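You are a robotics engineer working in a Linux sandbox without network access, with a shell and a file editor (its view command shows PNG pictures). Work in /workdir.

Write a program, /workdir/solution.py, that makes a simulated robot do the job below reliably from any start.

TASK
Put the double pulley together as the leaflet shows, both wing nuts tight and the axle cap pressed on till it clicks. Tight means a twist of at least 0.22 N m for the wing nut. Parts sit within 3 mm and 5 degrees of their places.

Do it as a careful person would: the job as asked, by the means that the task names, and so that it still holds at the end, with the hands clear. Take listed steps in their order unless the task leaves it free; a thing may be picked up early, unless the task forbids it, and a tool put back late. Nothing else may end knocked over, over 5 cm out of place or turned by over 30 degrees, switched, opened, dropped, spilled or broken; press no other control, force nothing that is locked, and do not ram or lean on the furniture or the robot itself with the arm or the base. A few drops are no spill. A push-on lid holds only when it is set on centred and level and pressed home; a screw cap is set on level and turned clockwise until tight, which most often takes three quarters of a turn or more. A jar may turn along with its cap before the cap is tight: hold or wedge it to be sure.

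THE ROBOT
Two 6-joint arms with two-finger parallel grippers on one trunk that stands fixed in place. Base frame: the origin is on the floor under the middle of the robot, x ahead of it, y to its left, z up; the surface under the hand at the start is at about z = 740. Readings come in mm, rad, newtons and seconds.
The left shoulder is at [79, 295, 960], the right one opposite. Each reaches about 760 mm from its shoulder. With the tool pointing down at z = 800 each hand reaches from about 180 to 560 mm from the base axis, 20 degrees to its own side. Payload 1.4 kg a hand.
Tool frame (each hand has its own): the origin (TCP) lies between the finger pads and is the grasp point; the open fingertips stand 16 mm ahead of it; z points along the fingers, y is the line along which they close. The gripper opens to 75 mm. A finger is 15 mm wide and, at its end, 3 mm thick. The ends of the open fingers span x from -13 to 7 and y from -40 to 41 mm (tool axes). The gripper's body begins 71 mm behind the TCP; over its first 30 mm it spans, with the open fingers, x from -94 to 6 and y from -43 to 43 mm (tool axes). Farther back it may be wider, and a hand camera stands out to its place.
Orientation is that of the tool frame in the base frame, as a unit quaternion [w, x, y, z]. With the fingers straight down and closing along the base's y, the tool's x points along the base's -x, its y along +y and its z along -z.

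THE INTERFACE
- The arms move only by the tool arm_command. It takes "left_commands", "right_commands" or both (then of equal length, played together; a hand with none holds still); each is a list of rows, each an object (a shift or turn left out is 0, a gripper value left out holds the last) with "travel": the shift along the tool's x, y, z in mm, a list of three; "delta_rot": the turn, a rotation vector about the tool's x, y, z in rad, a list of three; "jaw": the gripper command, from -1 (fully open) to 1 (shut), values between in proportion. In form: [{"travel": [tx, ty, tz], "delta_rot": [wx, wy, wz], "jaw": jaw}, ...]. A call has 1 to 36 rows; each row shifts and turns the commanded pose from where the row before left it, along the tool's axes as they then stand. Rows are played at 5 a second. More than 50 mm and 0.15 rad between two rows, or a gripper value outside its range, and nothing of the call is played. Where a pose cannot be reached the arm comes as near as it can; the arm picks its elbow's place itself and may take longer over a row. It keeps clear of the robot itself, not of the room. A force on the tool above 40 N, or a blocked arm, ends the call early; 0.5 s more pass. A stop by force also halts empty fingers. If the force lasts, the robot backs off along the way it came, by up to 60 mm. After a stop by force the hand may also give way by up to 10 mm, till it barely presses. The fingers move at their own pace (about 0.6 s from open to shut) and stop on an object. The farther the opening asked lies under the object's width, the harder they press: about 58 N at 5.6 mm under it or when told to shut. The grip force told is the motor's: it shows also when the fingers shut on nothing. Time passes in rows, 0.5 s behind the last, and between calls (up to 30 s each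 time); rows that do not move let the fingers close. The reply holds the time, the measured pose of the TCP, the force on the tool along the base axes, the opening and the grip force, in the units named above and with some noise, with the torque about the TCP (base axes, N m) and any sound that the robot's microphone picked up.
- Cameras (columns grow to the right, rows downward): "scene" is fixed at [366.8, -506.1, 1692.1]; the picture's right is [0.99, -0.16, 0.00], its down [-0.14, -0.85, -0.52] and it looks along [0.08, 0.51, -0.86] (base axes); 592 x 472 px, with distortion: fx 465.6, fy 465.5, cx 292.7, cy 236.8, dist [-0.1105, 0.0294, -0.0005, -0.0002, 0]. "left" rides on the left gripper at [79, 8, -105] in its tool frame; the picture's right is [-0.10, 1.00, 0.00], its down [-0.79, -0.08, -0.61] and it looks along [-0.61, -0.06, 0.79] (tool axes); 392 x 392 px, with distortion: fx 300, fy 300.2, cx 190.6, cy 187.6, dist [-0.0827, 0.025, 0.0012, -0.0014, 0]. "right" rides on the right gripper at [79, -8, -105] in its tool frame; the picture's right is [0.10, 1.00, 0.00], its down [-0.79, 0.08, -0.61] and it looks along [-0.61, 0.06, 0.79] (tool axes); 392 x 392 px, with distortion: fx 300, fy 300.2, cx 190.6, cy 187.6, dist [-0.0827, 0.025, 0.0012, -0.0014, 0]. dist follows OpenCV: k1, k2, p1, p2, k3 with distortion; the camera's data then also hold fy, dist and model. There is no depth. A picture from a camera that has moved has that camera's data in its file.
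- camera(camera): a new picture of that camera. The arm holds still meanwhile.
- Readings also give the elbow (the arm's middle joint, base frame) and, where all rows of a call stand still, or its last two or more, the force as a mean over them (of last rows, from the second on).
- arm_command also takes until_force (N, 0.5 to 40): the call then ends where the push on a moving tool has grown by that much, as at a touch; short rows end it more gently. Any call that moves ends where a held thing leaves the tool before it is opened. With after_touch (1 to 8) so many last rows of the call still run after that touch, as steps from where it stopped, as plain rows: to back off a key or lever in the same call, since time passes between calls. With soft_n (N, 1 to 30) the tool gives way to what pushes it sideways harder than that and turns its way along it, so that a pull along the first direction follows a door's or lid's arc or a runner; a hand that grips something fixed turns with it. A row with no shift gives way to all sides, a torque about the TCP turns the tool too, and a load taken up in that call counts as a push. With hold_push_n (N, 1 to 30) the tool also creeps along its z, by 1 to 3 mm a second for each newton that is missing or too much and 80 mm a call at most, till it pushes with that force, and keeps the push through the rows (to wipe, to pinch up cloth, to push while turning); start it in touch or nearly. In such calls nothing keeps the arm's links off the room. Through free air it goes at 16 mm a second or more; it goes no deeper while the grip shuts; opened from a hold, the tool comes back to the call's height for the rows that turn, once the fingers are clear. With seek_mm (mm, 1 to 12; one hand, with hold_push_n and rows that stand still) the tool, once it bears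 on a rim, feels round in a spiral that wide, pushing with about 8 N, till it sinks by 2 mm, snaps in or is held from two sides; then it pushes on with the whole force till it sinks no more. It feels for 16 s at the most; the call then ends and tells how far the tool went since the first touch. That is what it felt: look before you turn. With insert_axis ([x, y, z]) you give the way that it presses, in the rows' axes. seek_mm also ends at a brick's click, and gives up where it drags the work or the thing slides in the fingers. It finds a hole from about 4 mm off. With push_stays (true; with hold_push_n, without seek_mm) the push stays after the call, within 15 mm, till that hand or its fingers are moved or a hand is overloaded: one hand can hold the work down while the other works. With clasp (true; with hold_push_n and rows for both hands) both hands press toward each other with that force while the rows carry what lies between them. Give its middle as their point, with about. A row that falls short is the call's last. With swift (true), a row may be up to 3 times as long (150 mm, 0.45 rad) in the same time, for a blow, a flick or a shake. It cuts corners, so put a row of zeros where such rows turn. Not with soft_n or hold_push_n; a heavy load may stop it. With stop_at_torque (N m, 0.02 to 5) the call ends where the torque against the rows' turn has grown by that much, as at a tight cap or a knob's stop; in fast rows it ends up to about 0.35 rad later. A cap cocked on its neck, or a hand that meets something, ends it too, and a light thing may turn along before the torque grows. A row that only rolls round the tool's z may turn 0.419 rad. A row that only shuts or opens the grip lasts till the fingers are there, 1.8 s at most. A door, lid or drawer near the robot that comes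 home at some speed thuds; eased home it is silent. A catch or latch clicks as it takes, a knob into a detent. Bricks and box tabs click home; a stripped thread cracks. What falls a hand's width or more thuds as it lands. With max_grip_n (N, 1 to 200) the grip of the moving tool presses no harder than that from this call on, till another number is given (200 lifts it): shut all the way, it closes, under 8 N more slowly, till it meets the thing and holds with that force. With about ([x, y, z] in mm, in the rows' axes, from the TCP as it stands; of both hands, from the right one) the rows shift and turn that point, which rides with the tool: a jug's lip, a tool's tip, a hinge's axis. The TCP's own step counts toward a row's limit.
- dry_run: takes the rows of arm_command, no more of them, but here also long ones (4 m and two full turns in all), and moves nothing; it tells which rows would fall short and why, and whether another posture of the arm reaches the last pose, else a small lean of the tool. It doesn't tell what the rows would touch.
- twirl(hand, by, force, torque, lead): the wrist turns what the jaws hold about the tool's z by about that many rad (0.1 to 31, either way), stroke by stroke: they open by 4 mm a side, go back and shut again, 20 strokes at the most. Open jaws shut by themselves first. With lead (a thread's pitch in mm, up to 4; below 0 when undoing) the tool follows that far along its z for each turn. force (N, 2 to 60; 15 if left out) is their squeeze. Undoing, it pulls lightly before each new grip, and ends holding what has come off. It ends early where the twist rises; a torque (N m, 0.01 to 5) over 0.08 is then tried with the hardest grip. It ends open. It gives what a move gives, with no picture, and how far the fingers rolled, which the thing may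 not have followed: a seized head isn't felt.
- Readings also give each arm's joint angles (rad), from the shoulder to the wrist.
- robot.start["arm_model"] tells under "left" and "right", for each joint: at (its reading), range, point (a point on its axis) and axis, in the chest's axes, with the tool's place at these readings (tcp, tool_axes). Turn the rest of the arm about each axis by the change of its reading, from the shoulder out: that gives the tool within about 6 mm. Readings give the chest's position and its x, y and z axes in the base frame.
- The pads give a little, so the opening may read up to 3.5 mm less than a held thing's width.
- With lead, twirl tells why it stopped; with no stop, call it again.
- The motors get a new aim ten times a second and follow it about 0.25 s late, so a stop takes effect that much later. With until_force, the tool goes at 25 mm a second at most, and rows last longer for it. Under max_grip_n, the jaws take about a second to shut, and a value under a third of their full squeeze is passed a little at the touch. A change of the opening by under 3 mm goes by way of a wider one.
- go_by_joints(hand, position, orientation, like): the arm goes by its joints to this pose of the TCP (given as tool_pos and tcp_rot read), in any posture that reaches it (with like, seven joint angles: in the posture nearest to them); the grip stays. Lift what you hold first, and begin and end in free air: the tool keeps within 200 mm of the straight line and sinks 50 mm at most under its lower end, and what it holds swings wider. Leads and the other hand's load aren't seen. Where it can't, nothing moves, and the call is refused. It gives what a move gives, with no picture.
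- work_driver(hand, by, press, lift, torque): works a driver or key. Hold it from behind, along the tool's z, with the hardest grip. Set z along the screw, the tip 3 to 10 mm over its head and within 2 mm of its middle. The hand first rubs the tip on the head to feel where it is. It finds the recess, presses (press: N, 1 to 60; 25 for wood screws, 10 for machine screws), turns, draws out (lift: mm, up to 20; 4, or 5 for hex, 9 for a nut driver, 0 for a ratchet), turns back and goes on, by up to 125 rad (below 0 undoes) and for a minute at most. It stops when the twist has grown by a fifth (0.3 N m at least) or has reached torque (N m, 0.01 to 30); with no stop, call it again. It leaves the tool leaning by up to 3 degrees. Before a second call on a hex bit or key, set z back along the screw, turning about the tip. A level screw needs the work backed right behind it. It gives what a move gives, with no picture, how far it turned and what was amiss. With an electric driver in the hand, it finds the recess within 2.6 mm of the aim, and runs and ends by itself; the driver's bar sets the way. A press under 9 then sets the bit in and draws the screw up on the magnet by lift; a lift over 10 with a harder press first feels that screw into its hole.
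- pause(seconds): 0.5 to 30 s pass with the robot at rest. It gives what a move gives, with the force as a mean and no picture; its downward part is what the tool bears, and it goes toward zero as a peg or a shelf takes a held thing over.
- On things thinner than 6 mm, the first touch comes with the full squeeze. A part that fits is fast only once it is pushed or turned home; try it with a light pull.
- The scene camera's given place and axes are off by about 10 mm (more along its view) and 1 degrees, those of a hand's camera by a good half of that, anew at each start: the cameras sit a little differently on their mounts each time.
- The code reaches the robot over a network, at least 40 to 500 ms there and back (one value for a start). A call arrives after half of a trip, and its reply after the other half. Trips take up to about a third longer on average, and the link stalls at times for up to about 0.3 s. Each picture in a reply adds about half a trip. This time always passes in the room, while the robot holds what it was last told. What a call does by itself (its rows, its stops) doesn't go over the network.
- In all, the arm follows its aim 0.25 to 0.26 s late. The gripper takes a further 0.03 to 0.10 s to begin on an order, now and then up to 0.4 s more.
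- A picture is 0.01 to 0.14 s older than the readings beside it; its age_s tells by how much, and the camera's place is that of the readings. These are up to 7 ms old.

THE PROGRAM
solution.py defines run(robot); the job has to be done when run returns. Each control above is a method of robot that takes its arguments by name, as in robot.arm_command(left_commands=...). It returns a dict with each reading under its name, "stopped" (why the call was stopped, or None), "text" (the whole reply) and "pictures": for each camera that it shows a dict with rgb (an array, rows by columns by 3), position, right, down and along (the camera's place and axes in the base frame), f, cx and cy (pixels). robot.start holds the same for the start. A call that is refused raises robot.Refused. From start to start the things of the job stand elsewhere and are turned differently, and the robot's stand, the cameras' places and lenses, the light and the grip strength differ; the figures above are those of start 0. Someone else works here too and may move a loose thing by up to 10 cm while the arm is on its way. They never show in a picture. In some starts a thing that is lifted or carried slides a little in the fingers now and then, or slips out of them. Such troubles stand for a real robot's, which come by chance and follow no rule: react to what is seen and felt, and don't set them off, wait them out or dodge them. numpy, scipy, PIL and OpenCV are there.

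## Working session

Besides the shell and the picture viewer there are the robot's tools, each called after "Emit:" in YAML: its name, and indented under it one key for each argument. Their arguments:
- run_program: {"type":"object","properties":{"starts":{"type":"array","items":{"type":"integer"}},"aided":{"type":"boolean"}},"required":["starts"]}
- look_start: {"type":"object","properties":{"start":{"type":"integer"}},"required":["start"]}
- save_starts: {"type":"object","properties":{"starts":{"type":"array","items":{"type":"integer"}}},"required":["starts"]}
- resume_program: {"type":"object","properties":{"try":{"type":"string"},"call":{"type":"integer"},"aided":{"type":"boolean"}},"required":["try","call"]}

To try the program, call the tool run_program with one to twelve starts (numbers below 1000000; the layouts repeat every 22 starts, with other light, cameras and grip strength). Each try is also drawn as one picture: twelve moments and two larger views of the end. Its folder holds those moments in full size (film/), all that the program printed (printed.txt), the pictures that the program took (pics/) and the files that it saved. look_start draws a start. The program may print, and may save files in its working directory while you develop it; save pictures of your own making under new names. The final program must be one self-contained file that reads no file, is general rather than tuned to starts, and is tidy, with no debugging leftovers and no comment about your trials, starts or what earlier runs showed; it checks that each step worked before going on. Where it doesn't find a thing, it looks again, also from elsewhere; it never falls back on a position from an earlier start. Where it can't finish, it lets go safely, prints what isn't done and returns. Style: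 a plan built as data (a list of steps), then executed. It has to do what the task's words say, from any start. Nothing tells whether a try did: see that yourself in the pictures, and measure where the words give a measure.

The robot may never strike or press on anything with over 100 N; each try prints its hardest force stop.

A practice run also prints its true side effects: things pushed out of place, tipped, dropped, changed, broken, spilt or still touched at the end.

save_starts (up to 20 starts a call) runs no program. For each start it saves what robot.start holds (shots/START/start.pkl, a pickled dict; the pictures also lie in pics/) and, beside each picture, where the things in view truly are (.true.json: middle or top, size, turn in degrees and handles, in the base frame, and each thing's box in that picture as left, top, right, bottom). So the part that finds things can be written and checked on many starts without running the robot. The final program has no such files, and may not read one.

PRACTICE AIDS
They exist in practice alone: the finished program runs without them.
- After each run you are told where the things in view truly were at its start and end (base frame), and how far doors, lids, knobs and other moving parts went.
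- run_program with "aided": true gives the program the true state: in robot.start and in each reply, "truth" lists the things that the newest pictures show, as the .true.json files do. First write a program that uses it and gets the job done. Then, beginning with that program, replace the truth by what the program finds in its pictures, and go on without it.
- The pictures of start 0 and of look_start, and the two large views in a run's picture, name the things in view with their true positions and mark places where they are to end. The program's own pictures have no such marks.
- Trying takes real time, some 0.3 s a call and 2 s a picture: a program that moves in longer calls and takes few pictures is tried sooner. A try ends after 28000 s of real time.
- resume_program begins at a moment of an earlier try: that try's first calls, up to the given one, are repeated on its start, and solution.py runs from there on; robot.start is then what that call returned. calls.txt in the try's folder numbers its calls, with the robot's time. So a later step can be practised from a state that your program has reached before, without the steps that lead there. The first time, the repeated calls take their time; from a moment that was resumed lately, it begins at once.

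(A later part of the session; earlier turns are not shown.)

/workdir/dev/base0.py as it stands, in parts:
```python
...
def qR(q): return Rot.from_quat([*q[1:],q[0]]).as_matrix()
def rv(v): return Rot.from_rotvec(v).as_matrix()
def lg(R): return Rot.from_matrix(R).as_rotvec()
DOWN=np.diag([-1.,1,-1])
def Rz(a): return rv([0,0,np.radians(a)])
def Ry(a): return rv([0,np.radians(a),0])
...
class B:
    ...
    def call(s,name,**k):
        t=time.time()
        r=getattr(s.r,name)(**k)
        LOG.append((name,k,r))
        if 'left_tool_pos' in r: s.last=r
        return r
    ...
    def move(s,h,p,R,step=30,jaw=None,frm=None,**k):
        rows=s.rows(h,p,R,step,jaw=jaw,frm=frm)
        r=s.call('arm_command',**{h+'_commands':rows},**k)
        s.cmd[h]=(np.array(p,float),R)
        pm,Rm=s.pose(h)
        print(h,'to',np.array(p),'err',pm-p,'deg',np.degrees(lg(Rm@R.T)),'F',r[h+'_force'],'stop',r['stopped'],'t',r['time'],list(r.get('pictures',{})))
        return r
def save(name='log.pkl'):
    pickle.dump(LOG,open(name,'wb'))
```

View /workdir/runs/004_start0/film.png

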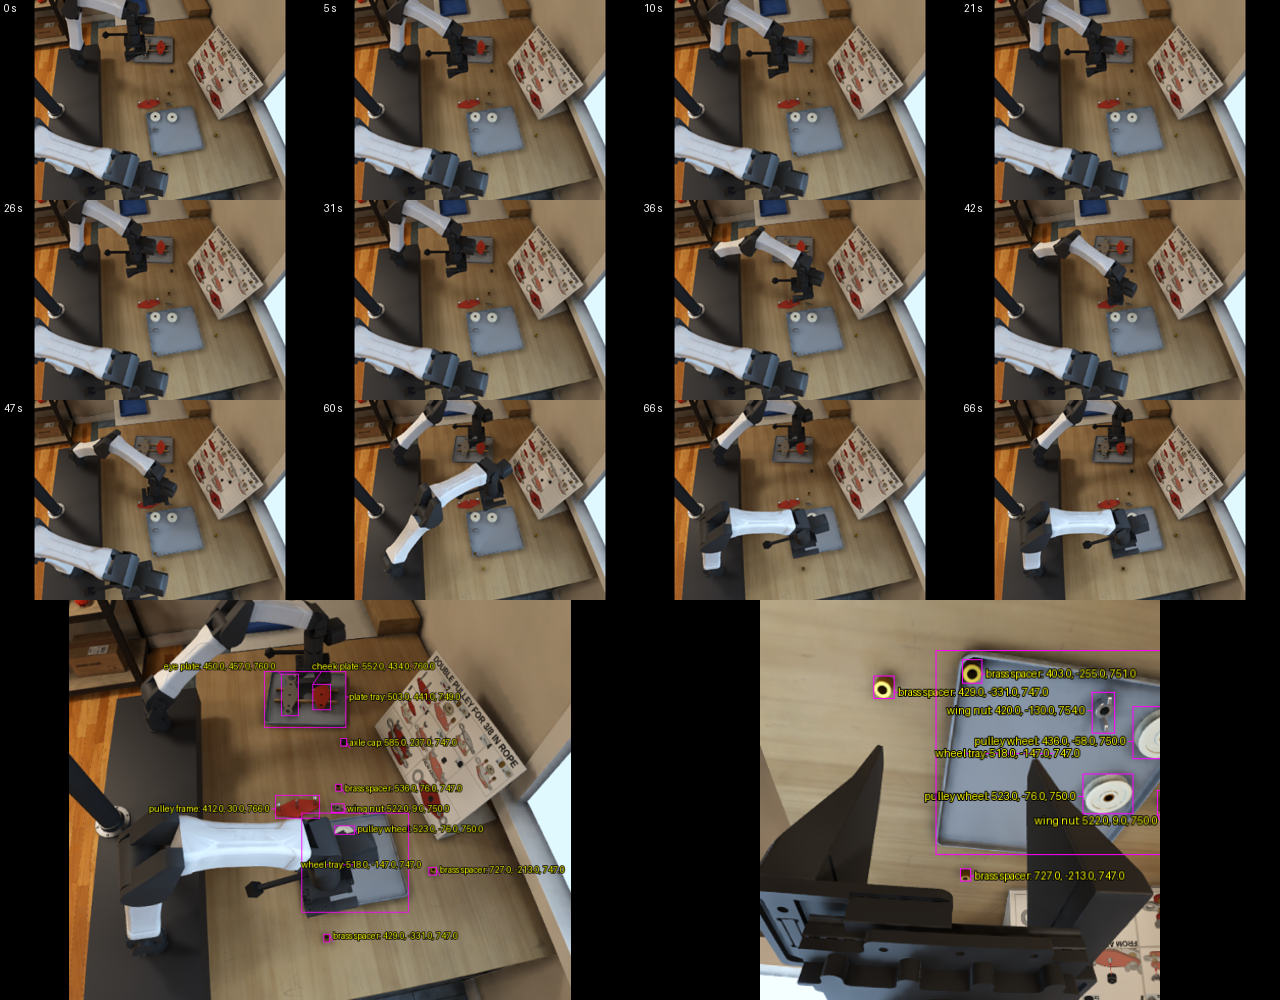

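```bash
cd /workdir; python3 -c "
import pickle
L=pickle.load(open('runs/004_start0/log.pkl','rb'))
for i,(n,k,r) in enumerate(L):
    ex=[l for l in r['text'].split('\n') if not any(l.startswith(h+'_'+x) for h in ('left','right') for x in ('tool_pos','tcp_rot','force','moment','width','gripper_force','joint angles','elbow','mean force')) and not l.startswith('chest') and not l.startswith('time')]
    if i>38: print(i,n,ex,r.get('left_width'),r.get('taken'))
import numpy as np
from PIL import Image
ims=[r['pictures'][k['camera']]['rgb'] for n,k,r in L if n=='camera']
print(len(ims))
import cv2
ims=[cv2.resize(i,None,fx=1.5,fy=1.5,interpolation=cv2.INTER_CUBIC) for i in ims]
Image.fromarray(np.vstack([np.hstack(ims[:3]),np.hstack(ims[3:6])])).save('tmp/a.png')
Image.fromarray(np.vstack([np.hstack(ims[7:10]),np.hstack(ims[10:13])])).save('tmp/b.png')
"
```

```text
39 arm_command ["left joints allow a turn about the tool's z of: [2.618, -1.571]"] 75.0 None
40 arm_command ["left joints allow a turn about the tool's z of: [2.793, -1.396]"] 75.0 None
41 camera ['taken'] None 
42 arm_command ["left joints allow a turn about the tool's z of: [2.618, -1.396]"] 75.0 None
43 camera ['taken'] None 
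44 arm_command ["left joints allow a turn about the tool's z of: [1.571, -2.443]"] 75.0 None
45 camera ['taken'] None 
46 arm_command ["left joints allow a turn about the tool's z of: [1.047, -2.967]"] 75.0 None
47 camera ['taken'] None 
48 arm_command ["left joints allow a turn about the tool's z of: [1.047, -2.967]"] 18.9 None
49 camera ['taken'] None 
50 arm_command ["left joints allow a turn about the tool's z of: [1.047, -2.967]"] 37.8 None
51 camera ['taken'] None 
52 arm_command ["left joints allow a turn about the tool's z of: [1.047, -2.967]"] 55.9 None
53 camera ['taken'] None 
54 arm_command ["left joints allow a turn about the tool's z of: [1.047, -2.967]"] 0.0 None
55 camera ['taken'] None 
56 arm_command ["left joints allow a turn about the tool's z of: [1.047, -2.967]"] 75.0 None
57 camera ['taken'] None 
58 arm_command ["left joints allow a turn about the tool's z of: [0.0, -1.396]"] 75.0 None
59 arm_command ["left joints allow a turn about the tool's z of: [1.745, -2.443]"] 75.0 None
60 arm_command ["left joints allow a turn about the tool's z of: [1.745, -2.443]"] 75.0 None
61 camera ['taken'] None 
62 arm_command ['right hand out of reach, approached as far as the arm can: row 14 (row 14: joint 4 at its end (1 is at the shoulder); short by 15.0 mm and 0.0 rad)', "right joints allow a turn about the tool's z of: [1.571, -0.175]"] 75.0 None
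63 arm_command ["right joints allow a turn about the tool's z of: [1.571, -2.618]"] 75.0 None
64 camera ['taken'] None 
65 arm_command ["right joints allow a turn about the tool's z of: [1.745, -2.443]"] 75.0 None
66 camera ['taken'] None 
67 arm_command ["right joints allow a turn about the tool's z of: [1.92, -2.269]"] 75.0 None
68 camera ['taken'] None 
69 arm_command ["right joints allow a turn about the tool's z of: [1.92, -2.269]"] 75.0 None
13
```

View /workdir/tmp/a.png

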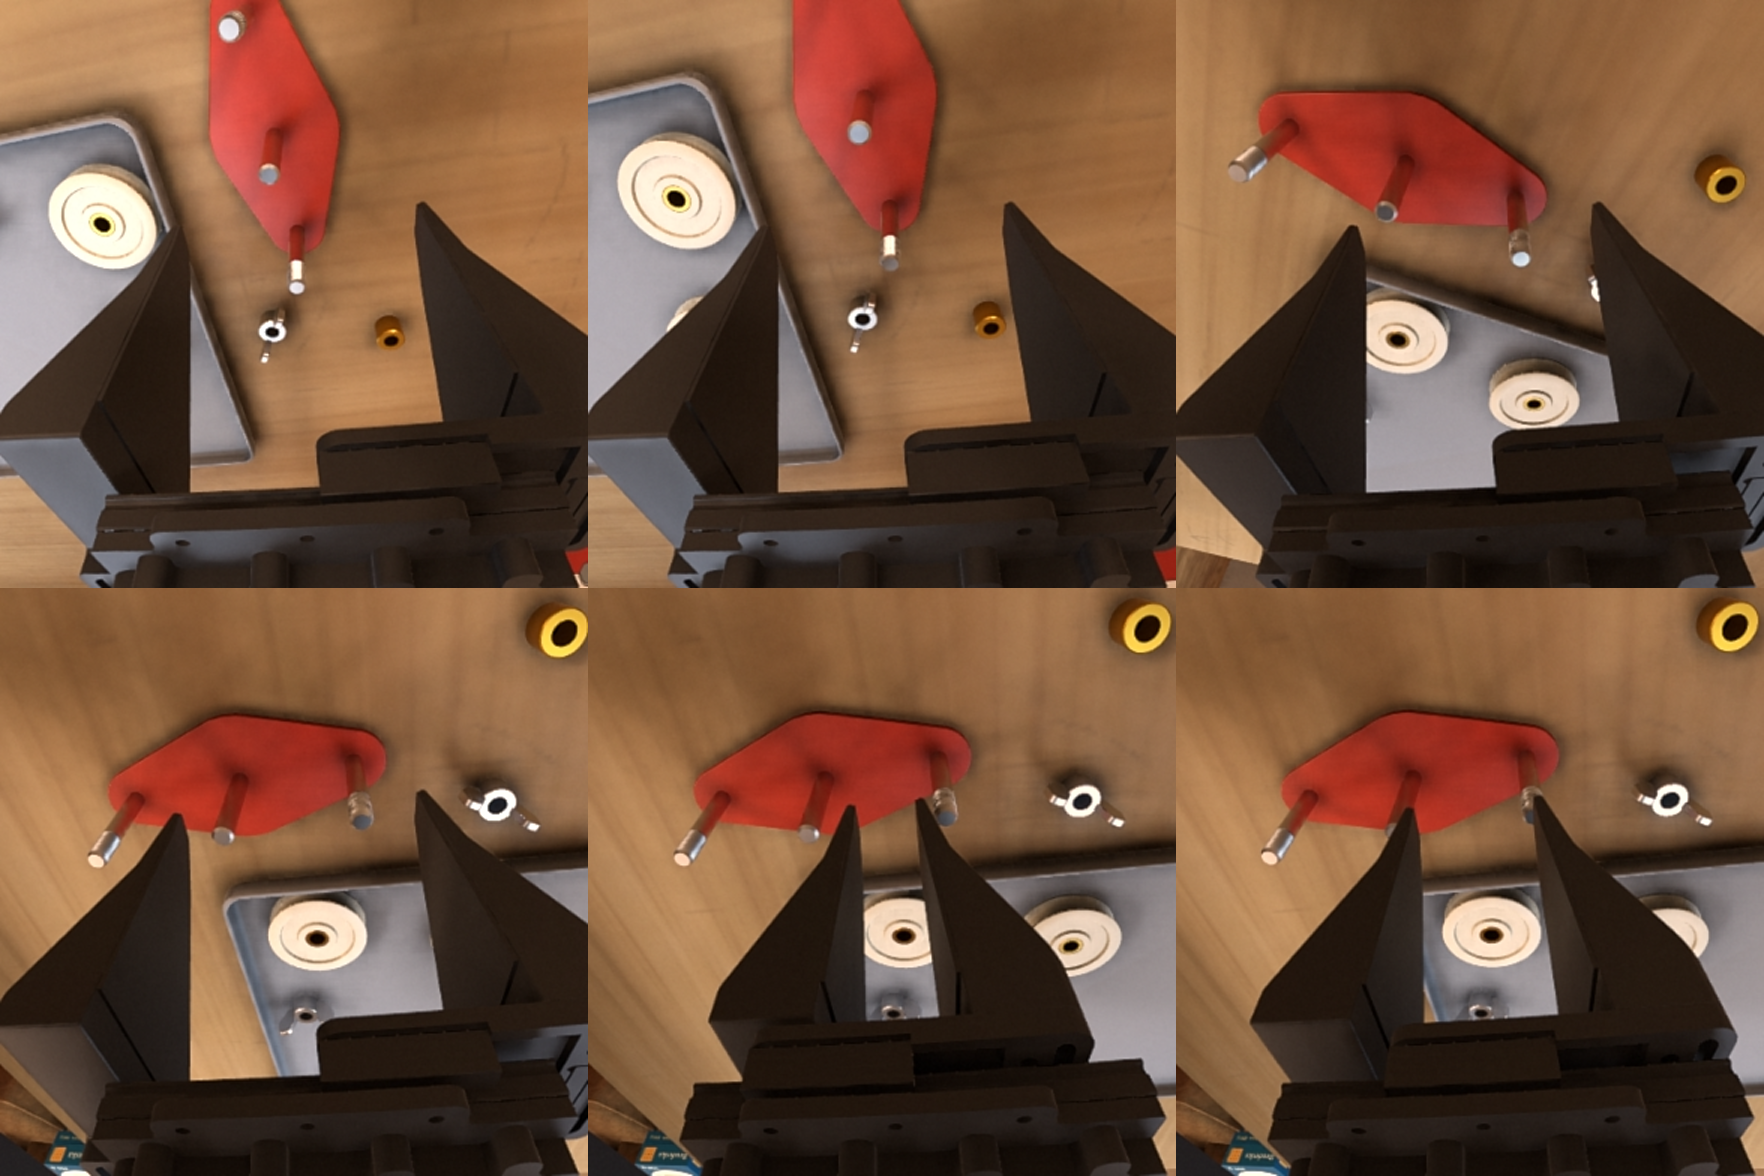

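View /workdir/tmp/b.png

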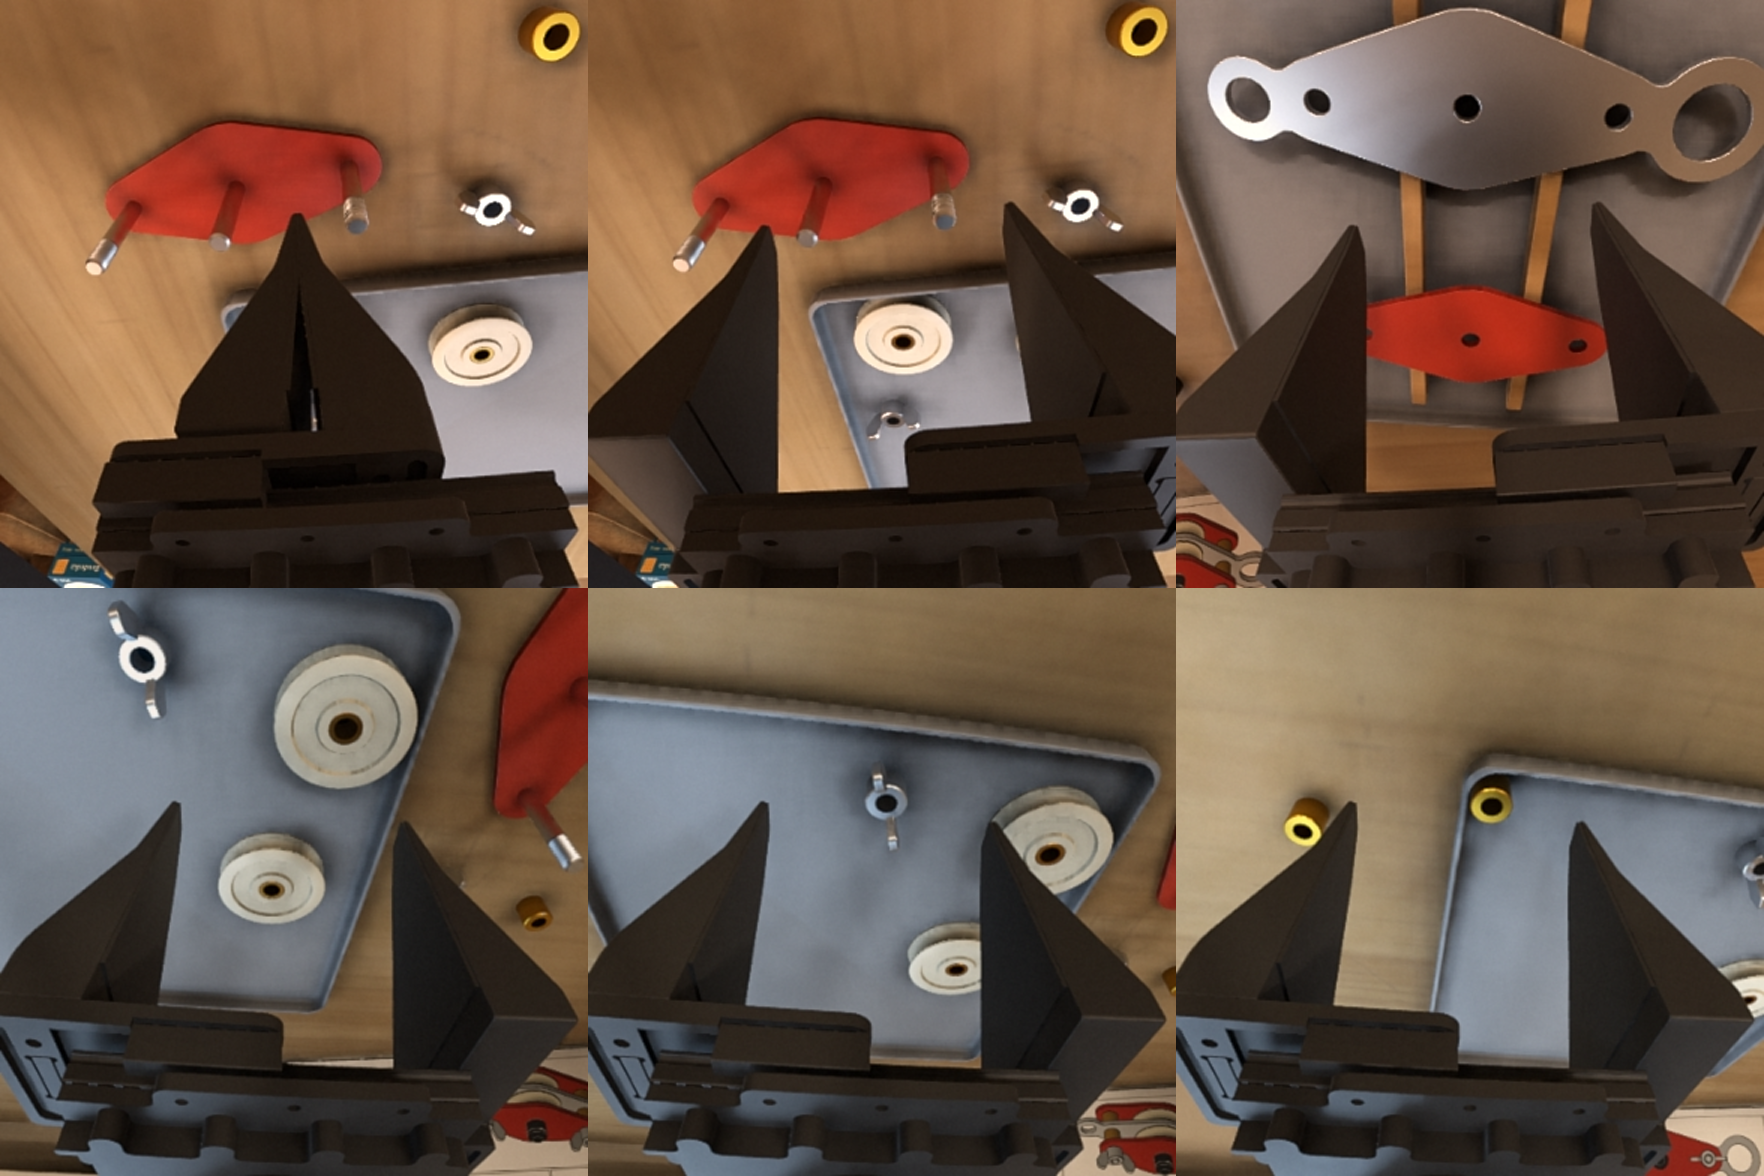

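```bash
cd /workdir; cat > dev/k1.py <<'EOF'
import sys; sys.path.insert(0,'dev')
from base0 import *
np.set_printoptions(precision=3,suppress=True,linewidth=200)
L=pickle.load(open('runs/004_start0/log.pkl','rb'))
s=L[0][2]
def fk(m,q):
    R=np.eye(3); t=np.zeros(3)
    for a,p,q0,qi in zip(m['axis'],m['point'],m['at'],q):
        a=np.array(a); 
        if not a.any(): continue
        Ri=rv(a/np.linalg.norm(a)*(qi-q0)); p=np.array(p)
        t=t+R@(p-Ri@p); R=R@Ri
    return R@np.array(m['tcp'])+t+[0,0,960], R@np.array(m['tool_axes']).T
last=None
for n,k,r in L:
    if n=='camera':
        h=k['camera']; c=r['pictures'][h]
        p,R=fk(s['arm_model'][h],last[h+'_joint angles'])
        Rm=qR(last[h+'_tcp_rot']); pm=np.array(last[h+'_tool_pos'])
        print(h,'fk-read',p-pm,np.degrees(lg(R@Rm.T)),'cam in fk',R.T@(c['position']-p),R.T@c['along'],'cam in read',Rm.T@(c['position']-pm), c['age_s'])
    else: last=r
print(r.keys()); print([x for x in L if x[0]=='camera'][0][2]['truth'])
print([x for x in L if x[0]=='camera'][0][2]['pictures']['left']['position'].tolist())
# zero-configuration geometry
for i in (0,1,2,3):
  s=pickle.load(open(f'shots/{i}/start.pkl','rb'))
  for h in ('left','right'):
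    m=s['arm_model'][h]
    q=[0,0,0,np.pi/2,np.pi/2,np.pi/2,0]
    R=np.eye(3); t=np.zeros(3); out=[]
    for a,p,q0,qi in zip(m['axis'],m['point'],m['at'],q):
        a=np.array(a); 
        if not a.any(): continue
        p=np.array(p); out.append(np.r_[R@p+t,R@a])
        Ri=rv(a/np.linalg.norm(a)*(qi-q0))
        t=t+R@(p-Ri@p); R=R@Ri
    if i==0: print(np.array(out))
    print(h,fk(m,q)[0],fk(m,q)[1].ravel())
EOF
python3 dev/k1.py
```

```text
left fk-read [ 0.157  0.102 -0.065] [0.018 0.043 0.057] cam in fk [  78.616    7.522 -105.027] [-0.611 -0.061  0.79 ] cam in read [  78.387    7.514 -105.02 ] 0.039
left fk-read [-0.18   0.116 -0.252] [0.054 0.086 0.114] cam in fk [  79.151    6.954 -104.85 ] [-0.612 -0.062  0.788] cam in read [  79.188    6.814 -104.72 ] 0.024
left fk-read [-0.662  0.1   -0.545] [ 0.173  0.141 -0.029] cam in fk [  78.906    7.579 -104.759] [-0.61  -0.058  0.79 ] cam in read [  78.913    7.162 -104.504] 0.027
left fk-read [-0.08  -0.18  -0.118] [-0.051  0.007  0.066] cam in fk [  78.976    7.858 -104.893] [-0.609 -0.058  0.791] cam in read [  78.898    7.702 -104.7  ] 0.041
left fk-read [-0.541 -0.141 -0.255] [-0.008  0.045 -0.059] cam in fk [  78.907    7.807 -104.677] [-0.61  -0.058  0.79 ] cam in read [  78.77     7.43  -104.399] 0.026
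left fk-read [ 0.013 -0.095 -0.015] [-0.029 -0.073  0.055] cam in fk [  78.657    7.672 -104.627] [-0.609 -0.06   0.791] cam in read [  78.62     7.477 -104.579] 0.044
left fk-read [-0.387  0.472 -0.619] [0.081 0.06  0.021] cam in fk [  78.409    7.768 -105.004] [-0.611 -0.058  0.789] cam in read [  78.729    7.467 -104.479] 0.049
left fk-read [0.265 0.024 0.072] [0.06  0.001 0.045] cam in fk [  78.627    7.745 -104.728] [-0.61 -0.06  0.79] cam in read [  78.546    7.951 -104.879] 0.034
left fk-read [-0.005 -0.043 -0.242] [-0.021 -0.007 -0.012] cam in fk [  78.955    7.452 -104.95 ] [-0.61  -0.058  0.79 ] cam in read [  78.945    7.452 -104.677] 0.025
left fk-read [-0.23   0.245  0.233] [-0.02 -0.01  0.  ] cam in fk [  78.986    7.13  -104.78 ] [-0.61 -0.06  0.79] cam in read [  79.234    7.415 -104.989] 0.044
right fk-read [-0.337  0.087  0.088] [ 0.045  0.095 -0.001] cam in fk [  78.804   -9.074 -104.387] [-0.607  0.057  0.792] cam in read [  78.964   -9.067 -104.599] 0.026
right fk-read [ 0.153  0.242 -0.1  ] [ 0.084 -0.059 -0.058] cam in fk [  78.726   -8.411 -104.632] [-0.608  0.058  0.791] cam in read [  78.687   -8.242 -104.439] 0.054
right fk-read [-0.474  0.197  0.109] [-0.1    0.033 -0.056] cam in fk [  78.068   -8.064 -104.71 ] [-0.61  0.06  0.79] cam in read [  78.489   -7.61  -104.875] 0.031
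dict_keys(['stopped', 'text', 'time', 'left_tool_pos', 'left_tcp_rot', 'left_force', 'left_moment', 'left_width', 'left_gripper_force', 'left_joint angles', 'left_elbow', 'right_tool_pos', 'right_tcp_rot', 'right_force', 'right_moment', 'right_width', 'right_gripper_force', 'right_joint angles', 'right_elbow', "right joints allow a turn about the tool's z of", 'chest position', 'chest axes', 'truth', 'pictures'])
[{'name': 'pulley frame', 'centre': [412.0, 30.0, 766.0], 'size': [128.0, 59.0, 52.0], 'yaw': -177.0, 'tilt': 0, 'foot_top_z': [740.0, 792.0]}, {'name': 'pulley wheel', 'centre': [523.0, -76.0, 750.0], 'size': [52.0, 52.0, 13.0], 'yaw': 42.0, 'tilt': 0, 'foot_top_z': [744.0, 757.0]}, {'name': 'cheek plate', 'centre': [552.0, 434.0, 760.0], 'size': [128.0, 59.0, 4.0], 'yaw': -102.0, 'tilt': 0, 'foot_top_z': [758.0, 762.0]}, {'name': 'eye plate', 'centre': [450.0, 457.0, 760.0], 'size': [191.0, 59.0, 4.0], 'yaw': -102.0, 'tilt': 0, 'foot_top_z': [758.0, 762.0]}, {'name': 'brass spacer', 'centre': [403.0, -255.0, 751.0], 'size': [16.0, 16.0, 14.0], 'yaw': 84.0, 'tilt': 0, 'foot_top_z': [744.0, 758.0]}, {'name': 'brass spacer', 'centre': [536.0, 76.0, 747.0], 'size': [16.0, 16.0, 14.0], 'yaw': -2.0, 'tilt': 0, 'foot_top_z': [740.0, 754.0]}, {'name': 'pulley wheel', 'centre': [436.0, -58.0, 750.0], 'size': [52.0, 52.0, 13.0], 'yaw': -102.0, 'tilt': 0, 'foot_top_z': [744.0, 757.0]}, {'name': 'brass spacer', 'centre': [727.0, -213.0, 747.0], 'size': [16.0, 16.0, 14.0], 'yaw': 64.0, 'tilt': 0, 'foot_top_z': [740.0, 754.0]}, {'name': 'brass spacer', 'centre': [429.0, -331.0, 747.0], 'size': [16.0, 16.0, 14.0], 'yaw': -45.0, 'tilt': 0, 'foot_top_z': [740.0, 754.0]}, {'name': 'wing nut', 'centre': [522.0, 9.0, 750.0], 'size': [38.0, 16.0, 20.0], 'yaw': -27.0, 'tilt': 0, 'foot_top_z':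 [740.0, 760.0]}, {'name': 'wing nut', 'centre': [420.0, -130.0, 754.0], 'size': [38.0, 16.0, 20.0], 'yaw': -161.0, 'tilt': 0, 'foot_top_z': [744.0, 764.0]}, {'name': 'axle cap', 'centre': [585.0, 237.0, 747.0], 'size': [18.0, 18.0, 15.0], 'yaw': -179.0, 'tilt': 0, 'foot_top_z': [740.0, 755.0]}, {'name': 'wheel tray', 'centre': [518.0, -147.0, 747.0], 'size': [240.0, 260.0, 14.0], 'yaw': -90.0, 'tilt': 0, 'foot_top_z': [740.0, 754.0]}, {'name': 'double pulley leaflet', 'centre': [827.0, 93.0, 873.0], 'size': [420.0, 193.0, 265.0], 'yaw': -80.0, 'tilt': 0, 'foot_top_z': [740.0, 1005.0]}, {'name': 'plate tray', 'centre': [503.0, 441.0, 749.0], 'size': [240.0, 260.0, 18.0], 'yaw': -102.0, 'tilt': 0, 'foot_top_z': [740.0, 758.0]}]
[339.7, 40.4, 935.8]
[[ 60.    300.    -40.9     0.      0.     -1.   ]
 [ 79.945 300.011   0.      0.      1.      0.   ]
 [ 80.006 299.952 264.008   0.      1.     -0.   ]
 [325.021 300.037 324.04    0.      1.     -0.   ]
 [364.531 299.99  249.97    1.     -0.     -0.   ]
 [324.978 299.971 214.738   0.      0.      1.   ]]
left [ 280.959  299.947 1043.675] [-1.  0. -0. -0.  1. -0.  0. -0. -1.]
[[  60.    -300.     -40.9      0.       0.       1.   ]
 [  79.946 -299.972    0.       0.       1.       0.   ]
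 [  79.971 -300.005  263.987    0.       1.      -0.   ]
 [ 324.992 -299.974  324.036    0.       1.       0.   ]
 [ 364.473 -300.053  250.028   -1.       0.      -0.   ]
 [ 324.942 -299.986  214.718   -0.       0.      -1.   ]]
right [ 280.937 -299.961 1043.754] [-1. -0. -0.  0.  1.  0.  0.  0. -1.]
left [ 281.037  299.995 1043.67 ] [-1. -0. -0. -0.  1. -0.  0. -0. -1.]
right [ 281.003 -299.945 1043.72 ] [-1.  0.  0.  0.  1.  0. -0. -0. -1.]
left [ 281.013  299.978 1043.752] [-1. -0. -0. -0.  1. -0.  0. -0. -1.]
right [ 280.958 -300.042 1043.741] [-1.  0. -0.  0.  1. -0.  0. -0. -1.]
left [ 280.918  300.003 1043.727] [-1. -0. -0.  0.  1. -0. -0. -0. -1.]
right [ 281.054 -300.009 1043.757] [-1.  0. -0.  0.  1. -0. -0. -0. -1.]
```

```bash
cd /workdir; cat >> dev/base0.py <<'EOF'
BASE={'left':np.array([60.,300,960]),'right':np.array([60.,-300,960])}
def ori(heading,pitch=0): return Rz(heading)@Ry(-pitch)@DOWN
def ik(h,p,R):
    """angles (yaw, shoulder, elbow, wrist pitch, wrist side, roll) or None"""
    W=np.array(p)-166.3*R[:,2]-44*R[:,0]-BASE[h]
    yaw=np.arctan2(W[1],W[0]); A=rv([0,0,yaw]); w=A.T@W; Rl=A.T@R
    z=Rl[:,2]; a=np.arctan2(z[0],-z[2]); b=np.arcsin(z[1])
    r=w[0]-74*np.sin(a)-20; u=w[2]+74*np.cos(a)
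    l1,l2=264.,np.hypot(245,60); c=(r*r+u*u-l1*l1-l2*l2)/(2*l1*l2)
    if abs(c)>1: return None
    e=np.arccos(c); q2=np.arctan2(r,u)-np.arctan2(l2*np.sin(e),l1+l2*c); q3=e+np.arctan2(60,245)
    q4=np.pi-a-q2-q3
    M=(rv([0,-a,0])@rv([b,0,0])@DOWN).T@Rl
    return np.array([yaw,q2,q3,q4,b,np.arctan2(M[1,0],M[0,0])])
LO=np.array([-2.5,-1.53,0.3,-1.535,-1.53,-2.059]); HI=np.array([2.5,2.05,3.05,1.535,1.53,2.059])
def margin(h,p,R):
    q=ik(h,p,R)
    return -1 if q is None else min((q-LO).min(),(HI-q).min())
EOF
cat > dev/k2.py <<'EOF'
import sys; sys.path.insert(0,'dev')
from base0 import *
np.set_printoptions(precision=3,suppress=True,linewidth=200)
L=pickle.load(open('runs/004_start0/log.pkl','rb'))
for n,k,r in L[38::4]:
    if n=='arm_command':
        for h in ('left','right'):
            print(h,ik(h,r[h+'_tool_pos'],qR(r[h+'_tcp_rot'])),r[h+'_joint angles'])
print('max radius at z=758 by pitch')
for th in range(-20,60,5):
    out=[]
    for hd in (0,30,60,90,110):
        rr=[r for r in range(100,800,2) if margin('right',[60+r,-300,758],ori(hd,th))>0.03]
        out.append((min(rr),max(rr)) if rr else None)
    print(th,out)
print('tool down')
for th in (0,-10,-20,15):
  for z in (760,800,850,900,950,1000,1050):
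    rr=[r for r in range(100,800,2) if margin('right',[60+r,-300,z],ori(0,th))>0.03]
    print(th,z,(min(rr),max(rr)) if rr else None)
EOF
python3 dev/k2.py
```

```text
left [-0.444  0.325  1.753  1.065  0.002 -0.442] [0.443, 0.325, 0.0, 1.752, 1.065, 1.573, 0.442]
right [-0.399  0.102  1.633  1.392 -0.02  -0.393] [-0.398, 0.103, 0.0, 1.632, 1.393, 1.592, -0.391]
left [-0.569  1.055  0.868  1.211 -0.002 -0.567] [0.569, 1.056, 0.0, 0.866, 1.213, 1.569, 0.569]
right [-0.399  0.102  1.633  1.392 -0.02  -0.393] [-0.398, 0.103, 0.0, 1.632, 1.393, 1.592, -0.391]
left [-0.688  1.016  0.969  1.166  0.001  0.877] [0.688, 1.016, 0.0, 0.969, 1.166, 1.571, -0.876]
right [-0.399  0.102  1.633  1.392 -0.02  -0.393] [-0.398, 0.103, 0.0, 1.632, 1.393, 1.592, -0.391]
left [-0.689  1.017  0.961  1.171  0.003  0.879] [0.689, 1.016, 0.0, 0.963, 1.169, 1.574, -0.878]
right [-0.399  0.102  1.633  1.392 -0.02  -0.393] [-0.398, 0.103, 0.0, 1.632, 1.393, 1.592, -0.391]
left [-0.689  1.012  0.968  1.166  0.002  0.882] [0.689, 1.014, 0.0, 0.963, 1.169, 1.574, -0.881]
right [-0.399  0.102  1.633  1.392 -0.02  -0.393] [-0.398, 0.103, 0.0, 1.632, 1.393, 1.592, -0.391]
left [-0.568  1.078  0.534  1.474  0.002 -0.566] [0.569, 1.08, 0.0, 0.529, 1.477, 1.573, 0.565]
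right [-0.399  0.102  1.633  1.392 -0.02  -0.393] [-0.398, 0.103, 0.0, 1.632, 1.393, 1.592, -0.391]
left [0.309 1.008 1.038 1.098 0.013 0.311] [-0.309, 1.005, 0.0, 1.042, 1.094, 1.585, -0.311]
right [ 0.45   1.063  0.546  1.555 -0.002  0.452] [0.45, 1.068, 0.0, 0.536, 1.562, 1.573, 0.452]
max radius at z=758 by pitch
-20 [(100, 402), (100, 418), (100, 460), (100, 520), (100, 564)]
-15 [(100, 426), (100, 440), (100, 474), (100, 524), (100, 562)]
-10 [(100, 448), (100, 458), (100, 486), (100, 528), (106, 558)]
-5 [(100, 468), (100, 476), (100, 498), (100, 530), (112, 552)]
0 [(100, 490), (100, 494), (100, 510), (100, 532), (112, 546)]
5 [(100, 510), (100, 514), (100, 522), (102, 532), (110, 540)]
10 [(102, 532), (104, 532), (104, 532), (104, 534), (106, 534)]
15 [(124, 552), (122, 550), (114, 542), (104, 532), (100, 526)]
20 [(146, 574), (140, 568), (122, 554), (100, 532), (168, 518)]
25 [(170, 596), (158, 586), (128, 564), (100, 530), (390, 508)]
30 [(192, 616), (176, 604), (130, 572), (106, 528), None]
35 [(214, 636), (194, 622), (126, 582), (148, 524), None]
40 [(234, 656), (210, 640), (114, 590), (194, 520), None]
45 [(254, 674), (226, 656), (108, 598), (248, 516), None]
50 [(270, 690), (238, 670), (128, 608), (314, 508), None]
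55 [(282, 706), (250, 684), (150, 614), (394, 498), None]
tool down
0 760 (100, 490)
0 800 (100, 484)
0 850 (100, 472)
0 900 (100, 450)
0 950 (100, 410)
0 1000 (108, 340)
0 1050 None
-10 760 (100, 448)
-10 800 (100, 440)
-10 850 (100, 422)
-10 900 (100, 388)
-10 950 (100, 334)
-10 1000 None
-10 1050 None
-20 760 (100, 402)
-20 800 (100, 390)
-20 850 (100, 364)
-20 900 (100, 322)
-20 950 (100, 244)
-20 1000 None
-20 1050 None
15 760 (124, 552)
15 800 (100, 548)
15 850 (100, 536)
15 900 (100, 520)
15 950 (100, 498)
15 1000 (100, 464)
15 1050 (134, 402)
```

```bash
cd /workdir; cat > dev/e2.py <<'EOF'
def path_ok(b,h,p,R):
    p0,R0=b.cmd[h]; w=lg(R0.T@R)
    return all(margin(h,p0+(p-p0)*t,R0@rv(w*t))>0.02 for t in np.linspace(0.1,1,12)) and np.linalg.norm(w)<3
def run(robot):
    b=B(robot); rng=np.random.default_rng(1)
    T={t['name']:t for t in robot.start['truth']}
    try:
        b.move('left',[250,450,950],DOWN); b.move('right',[250,-450,950],DOWN)
        for h,sg in (('right',-1),('left',1)):
            for j in (1,0.6,0,-1):
                b.move(h,*b.cmd[h],jaw=j); b.call('camera',camera=h)
            n=0
            while n<45:
                p=np.array([rng.uniform(280,560),sg*rng.uniform(-60,400),rng.uniform(830,920)])
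                rad=np.degrees(np.arctan2(p[1]-sg*300,p[0]-60))
                R=ori(rad+rng.uniform(-110,110),rng.choice([0,0,0,-10,15,30]))
                if margin(h,p,R)<0.05 or not path_ok(b,h,p,R): continue
                c=p+R@[79,0,-105]; d=R@[-0.5,0,0.86]; g=c+d*(740-c[2])/d[2]
                if not(330<g[0]<650 and -400<g[1]<450): continue
                b.move(h,p,R,step=35); b.call('arm_command',**{h+'_commands':[{}]}); b.call('camera',camera=h); n+=1
            p=np.array([250.,sg*450,950])
            for k in range(50):
                if path_ok(b,h,p,DOWN): break
                q=np.array([rng.uniform(280,400),sg*rng.uniform(100,400),880])
                if path_ok(b,h,q,DOWN): b.move(h,q,DOWN)
            b.move(h,p,DOWN)
        b.call('camera',camera='scene')
    finally:
        save()
EOF
cat dev/base0.py dev/e2.py > solution.py
```

```text
(no output)
```

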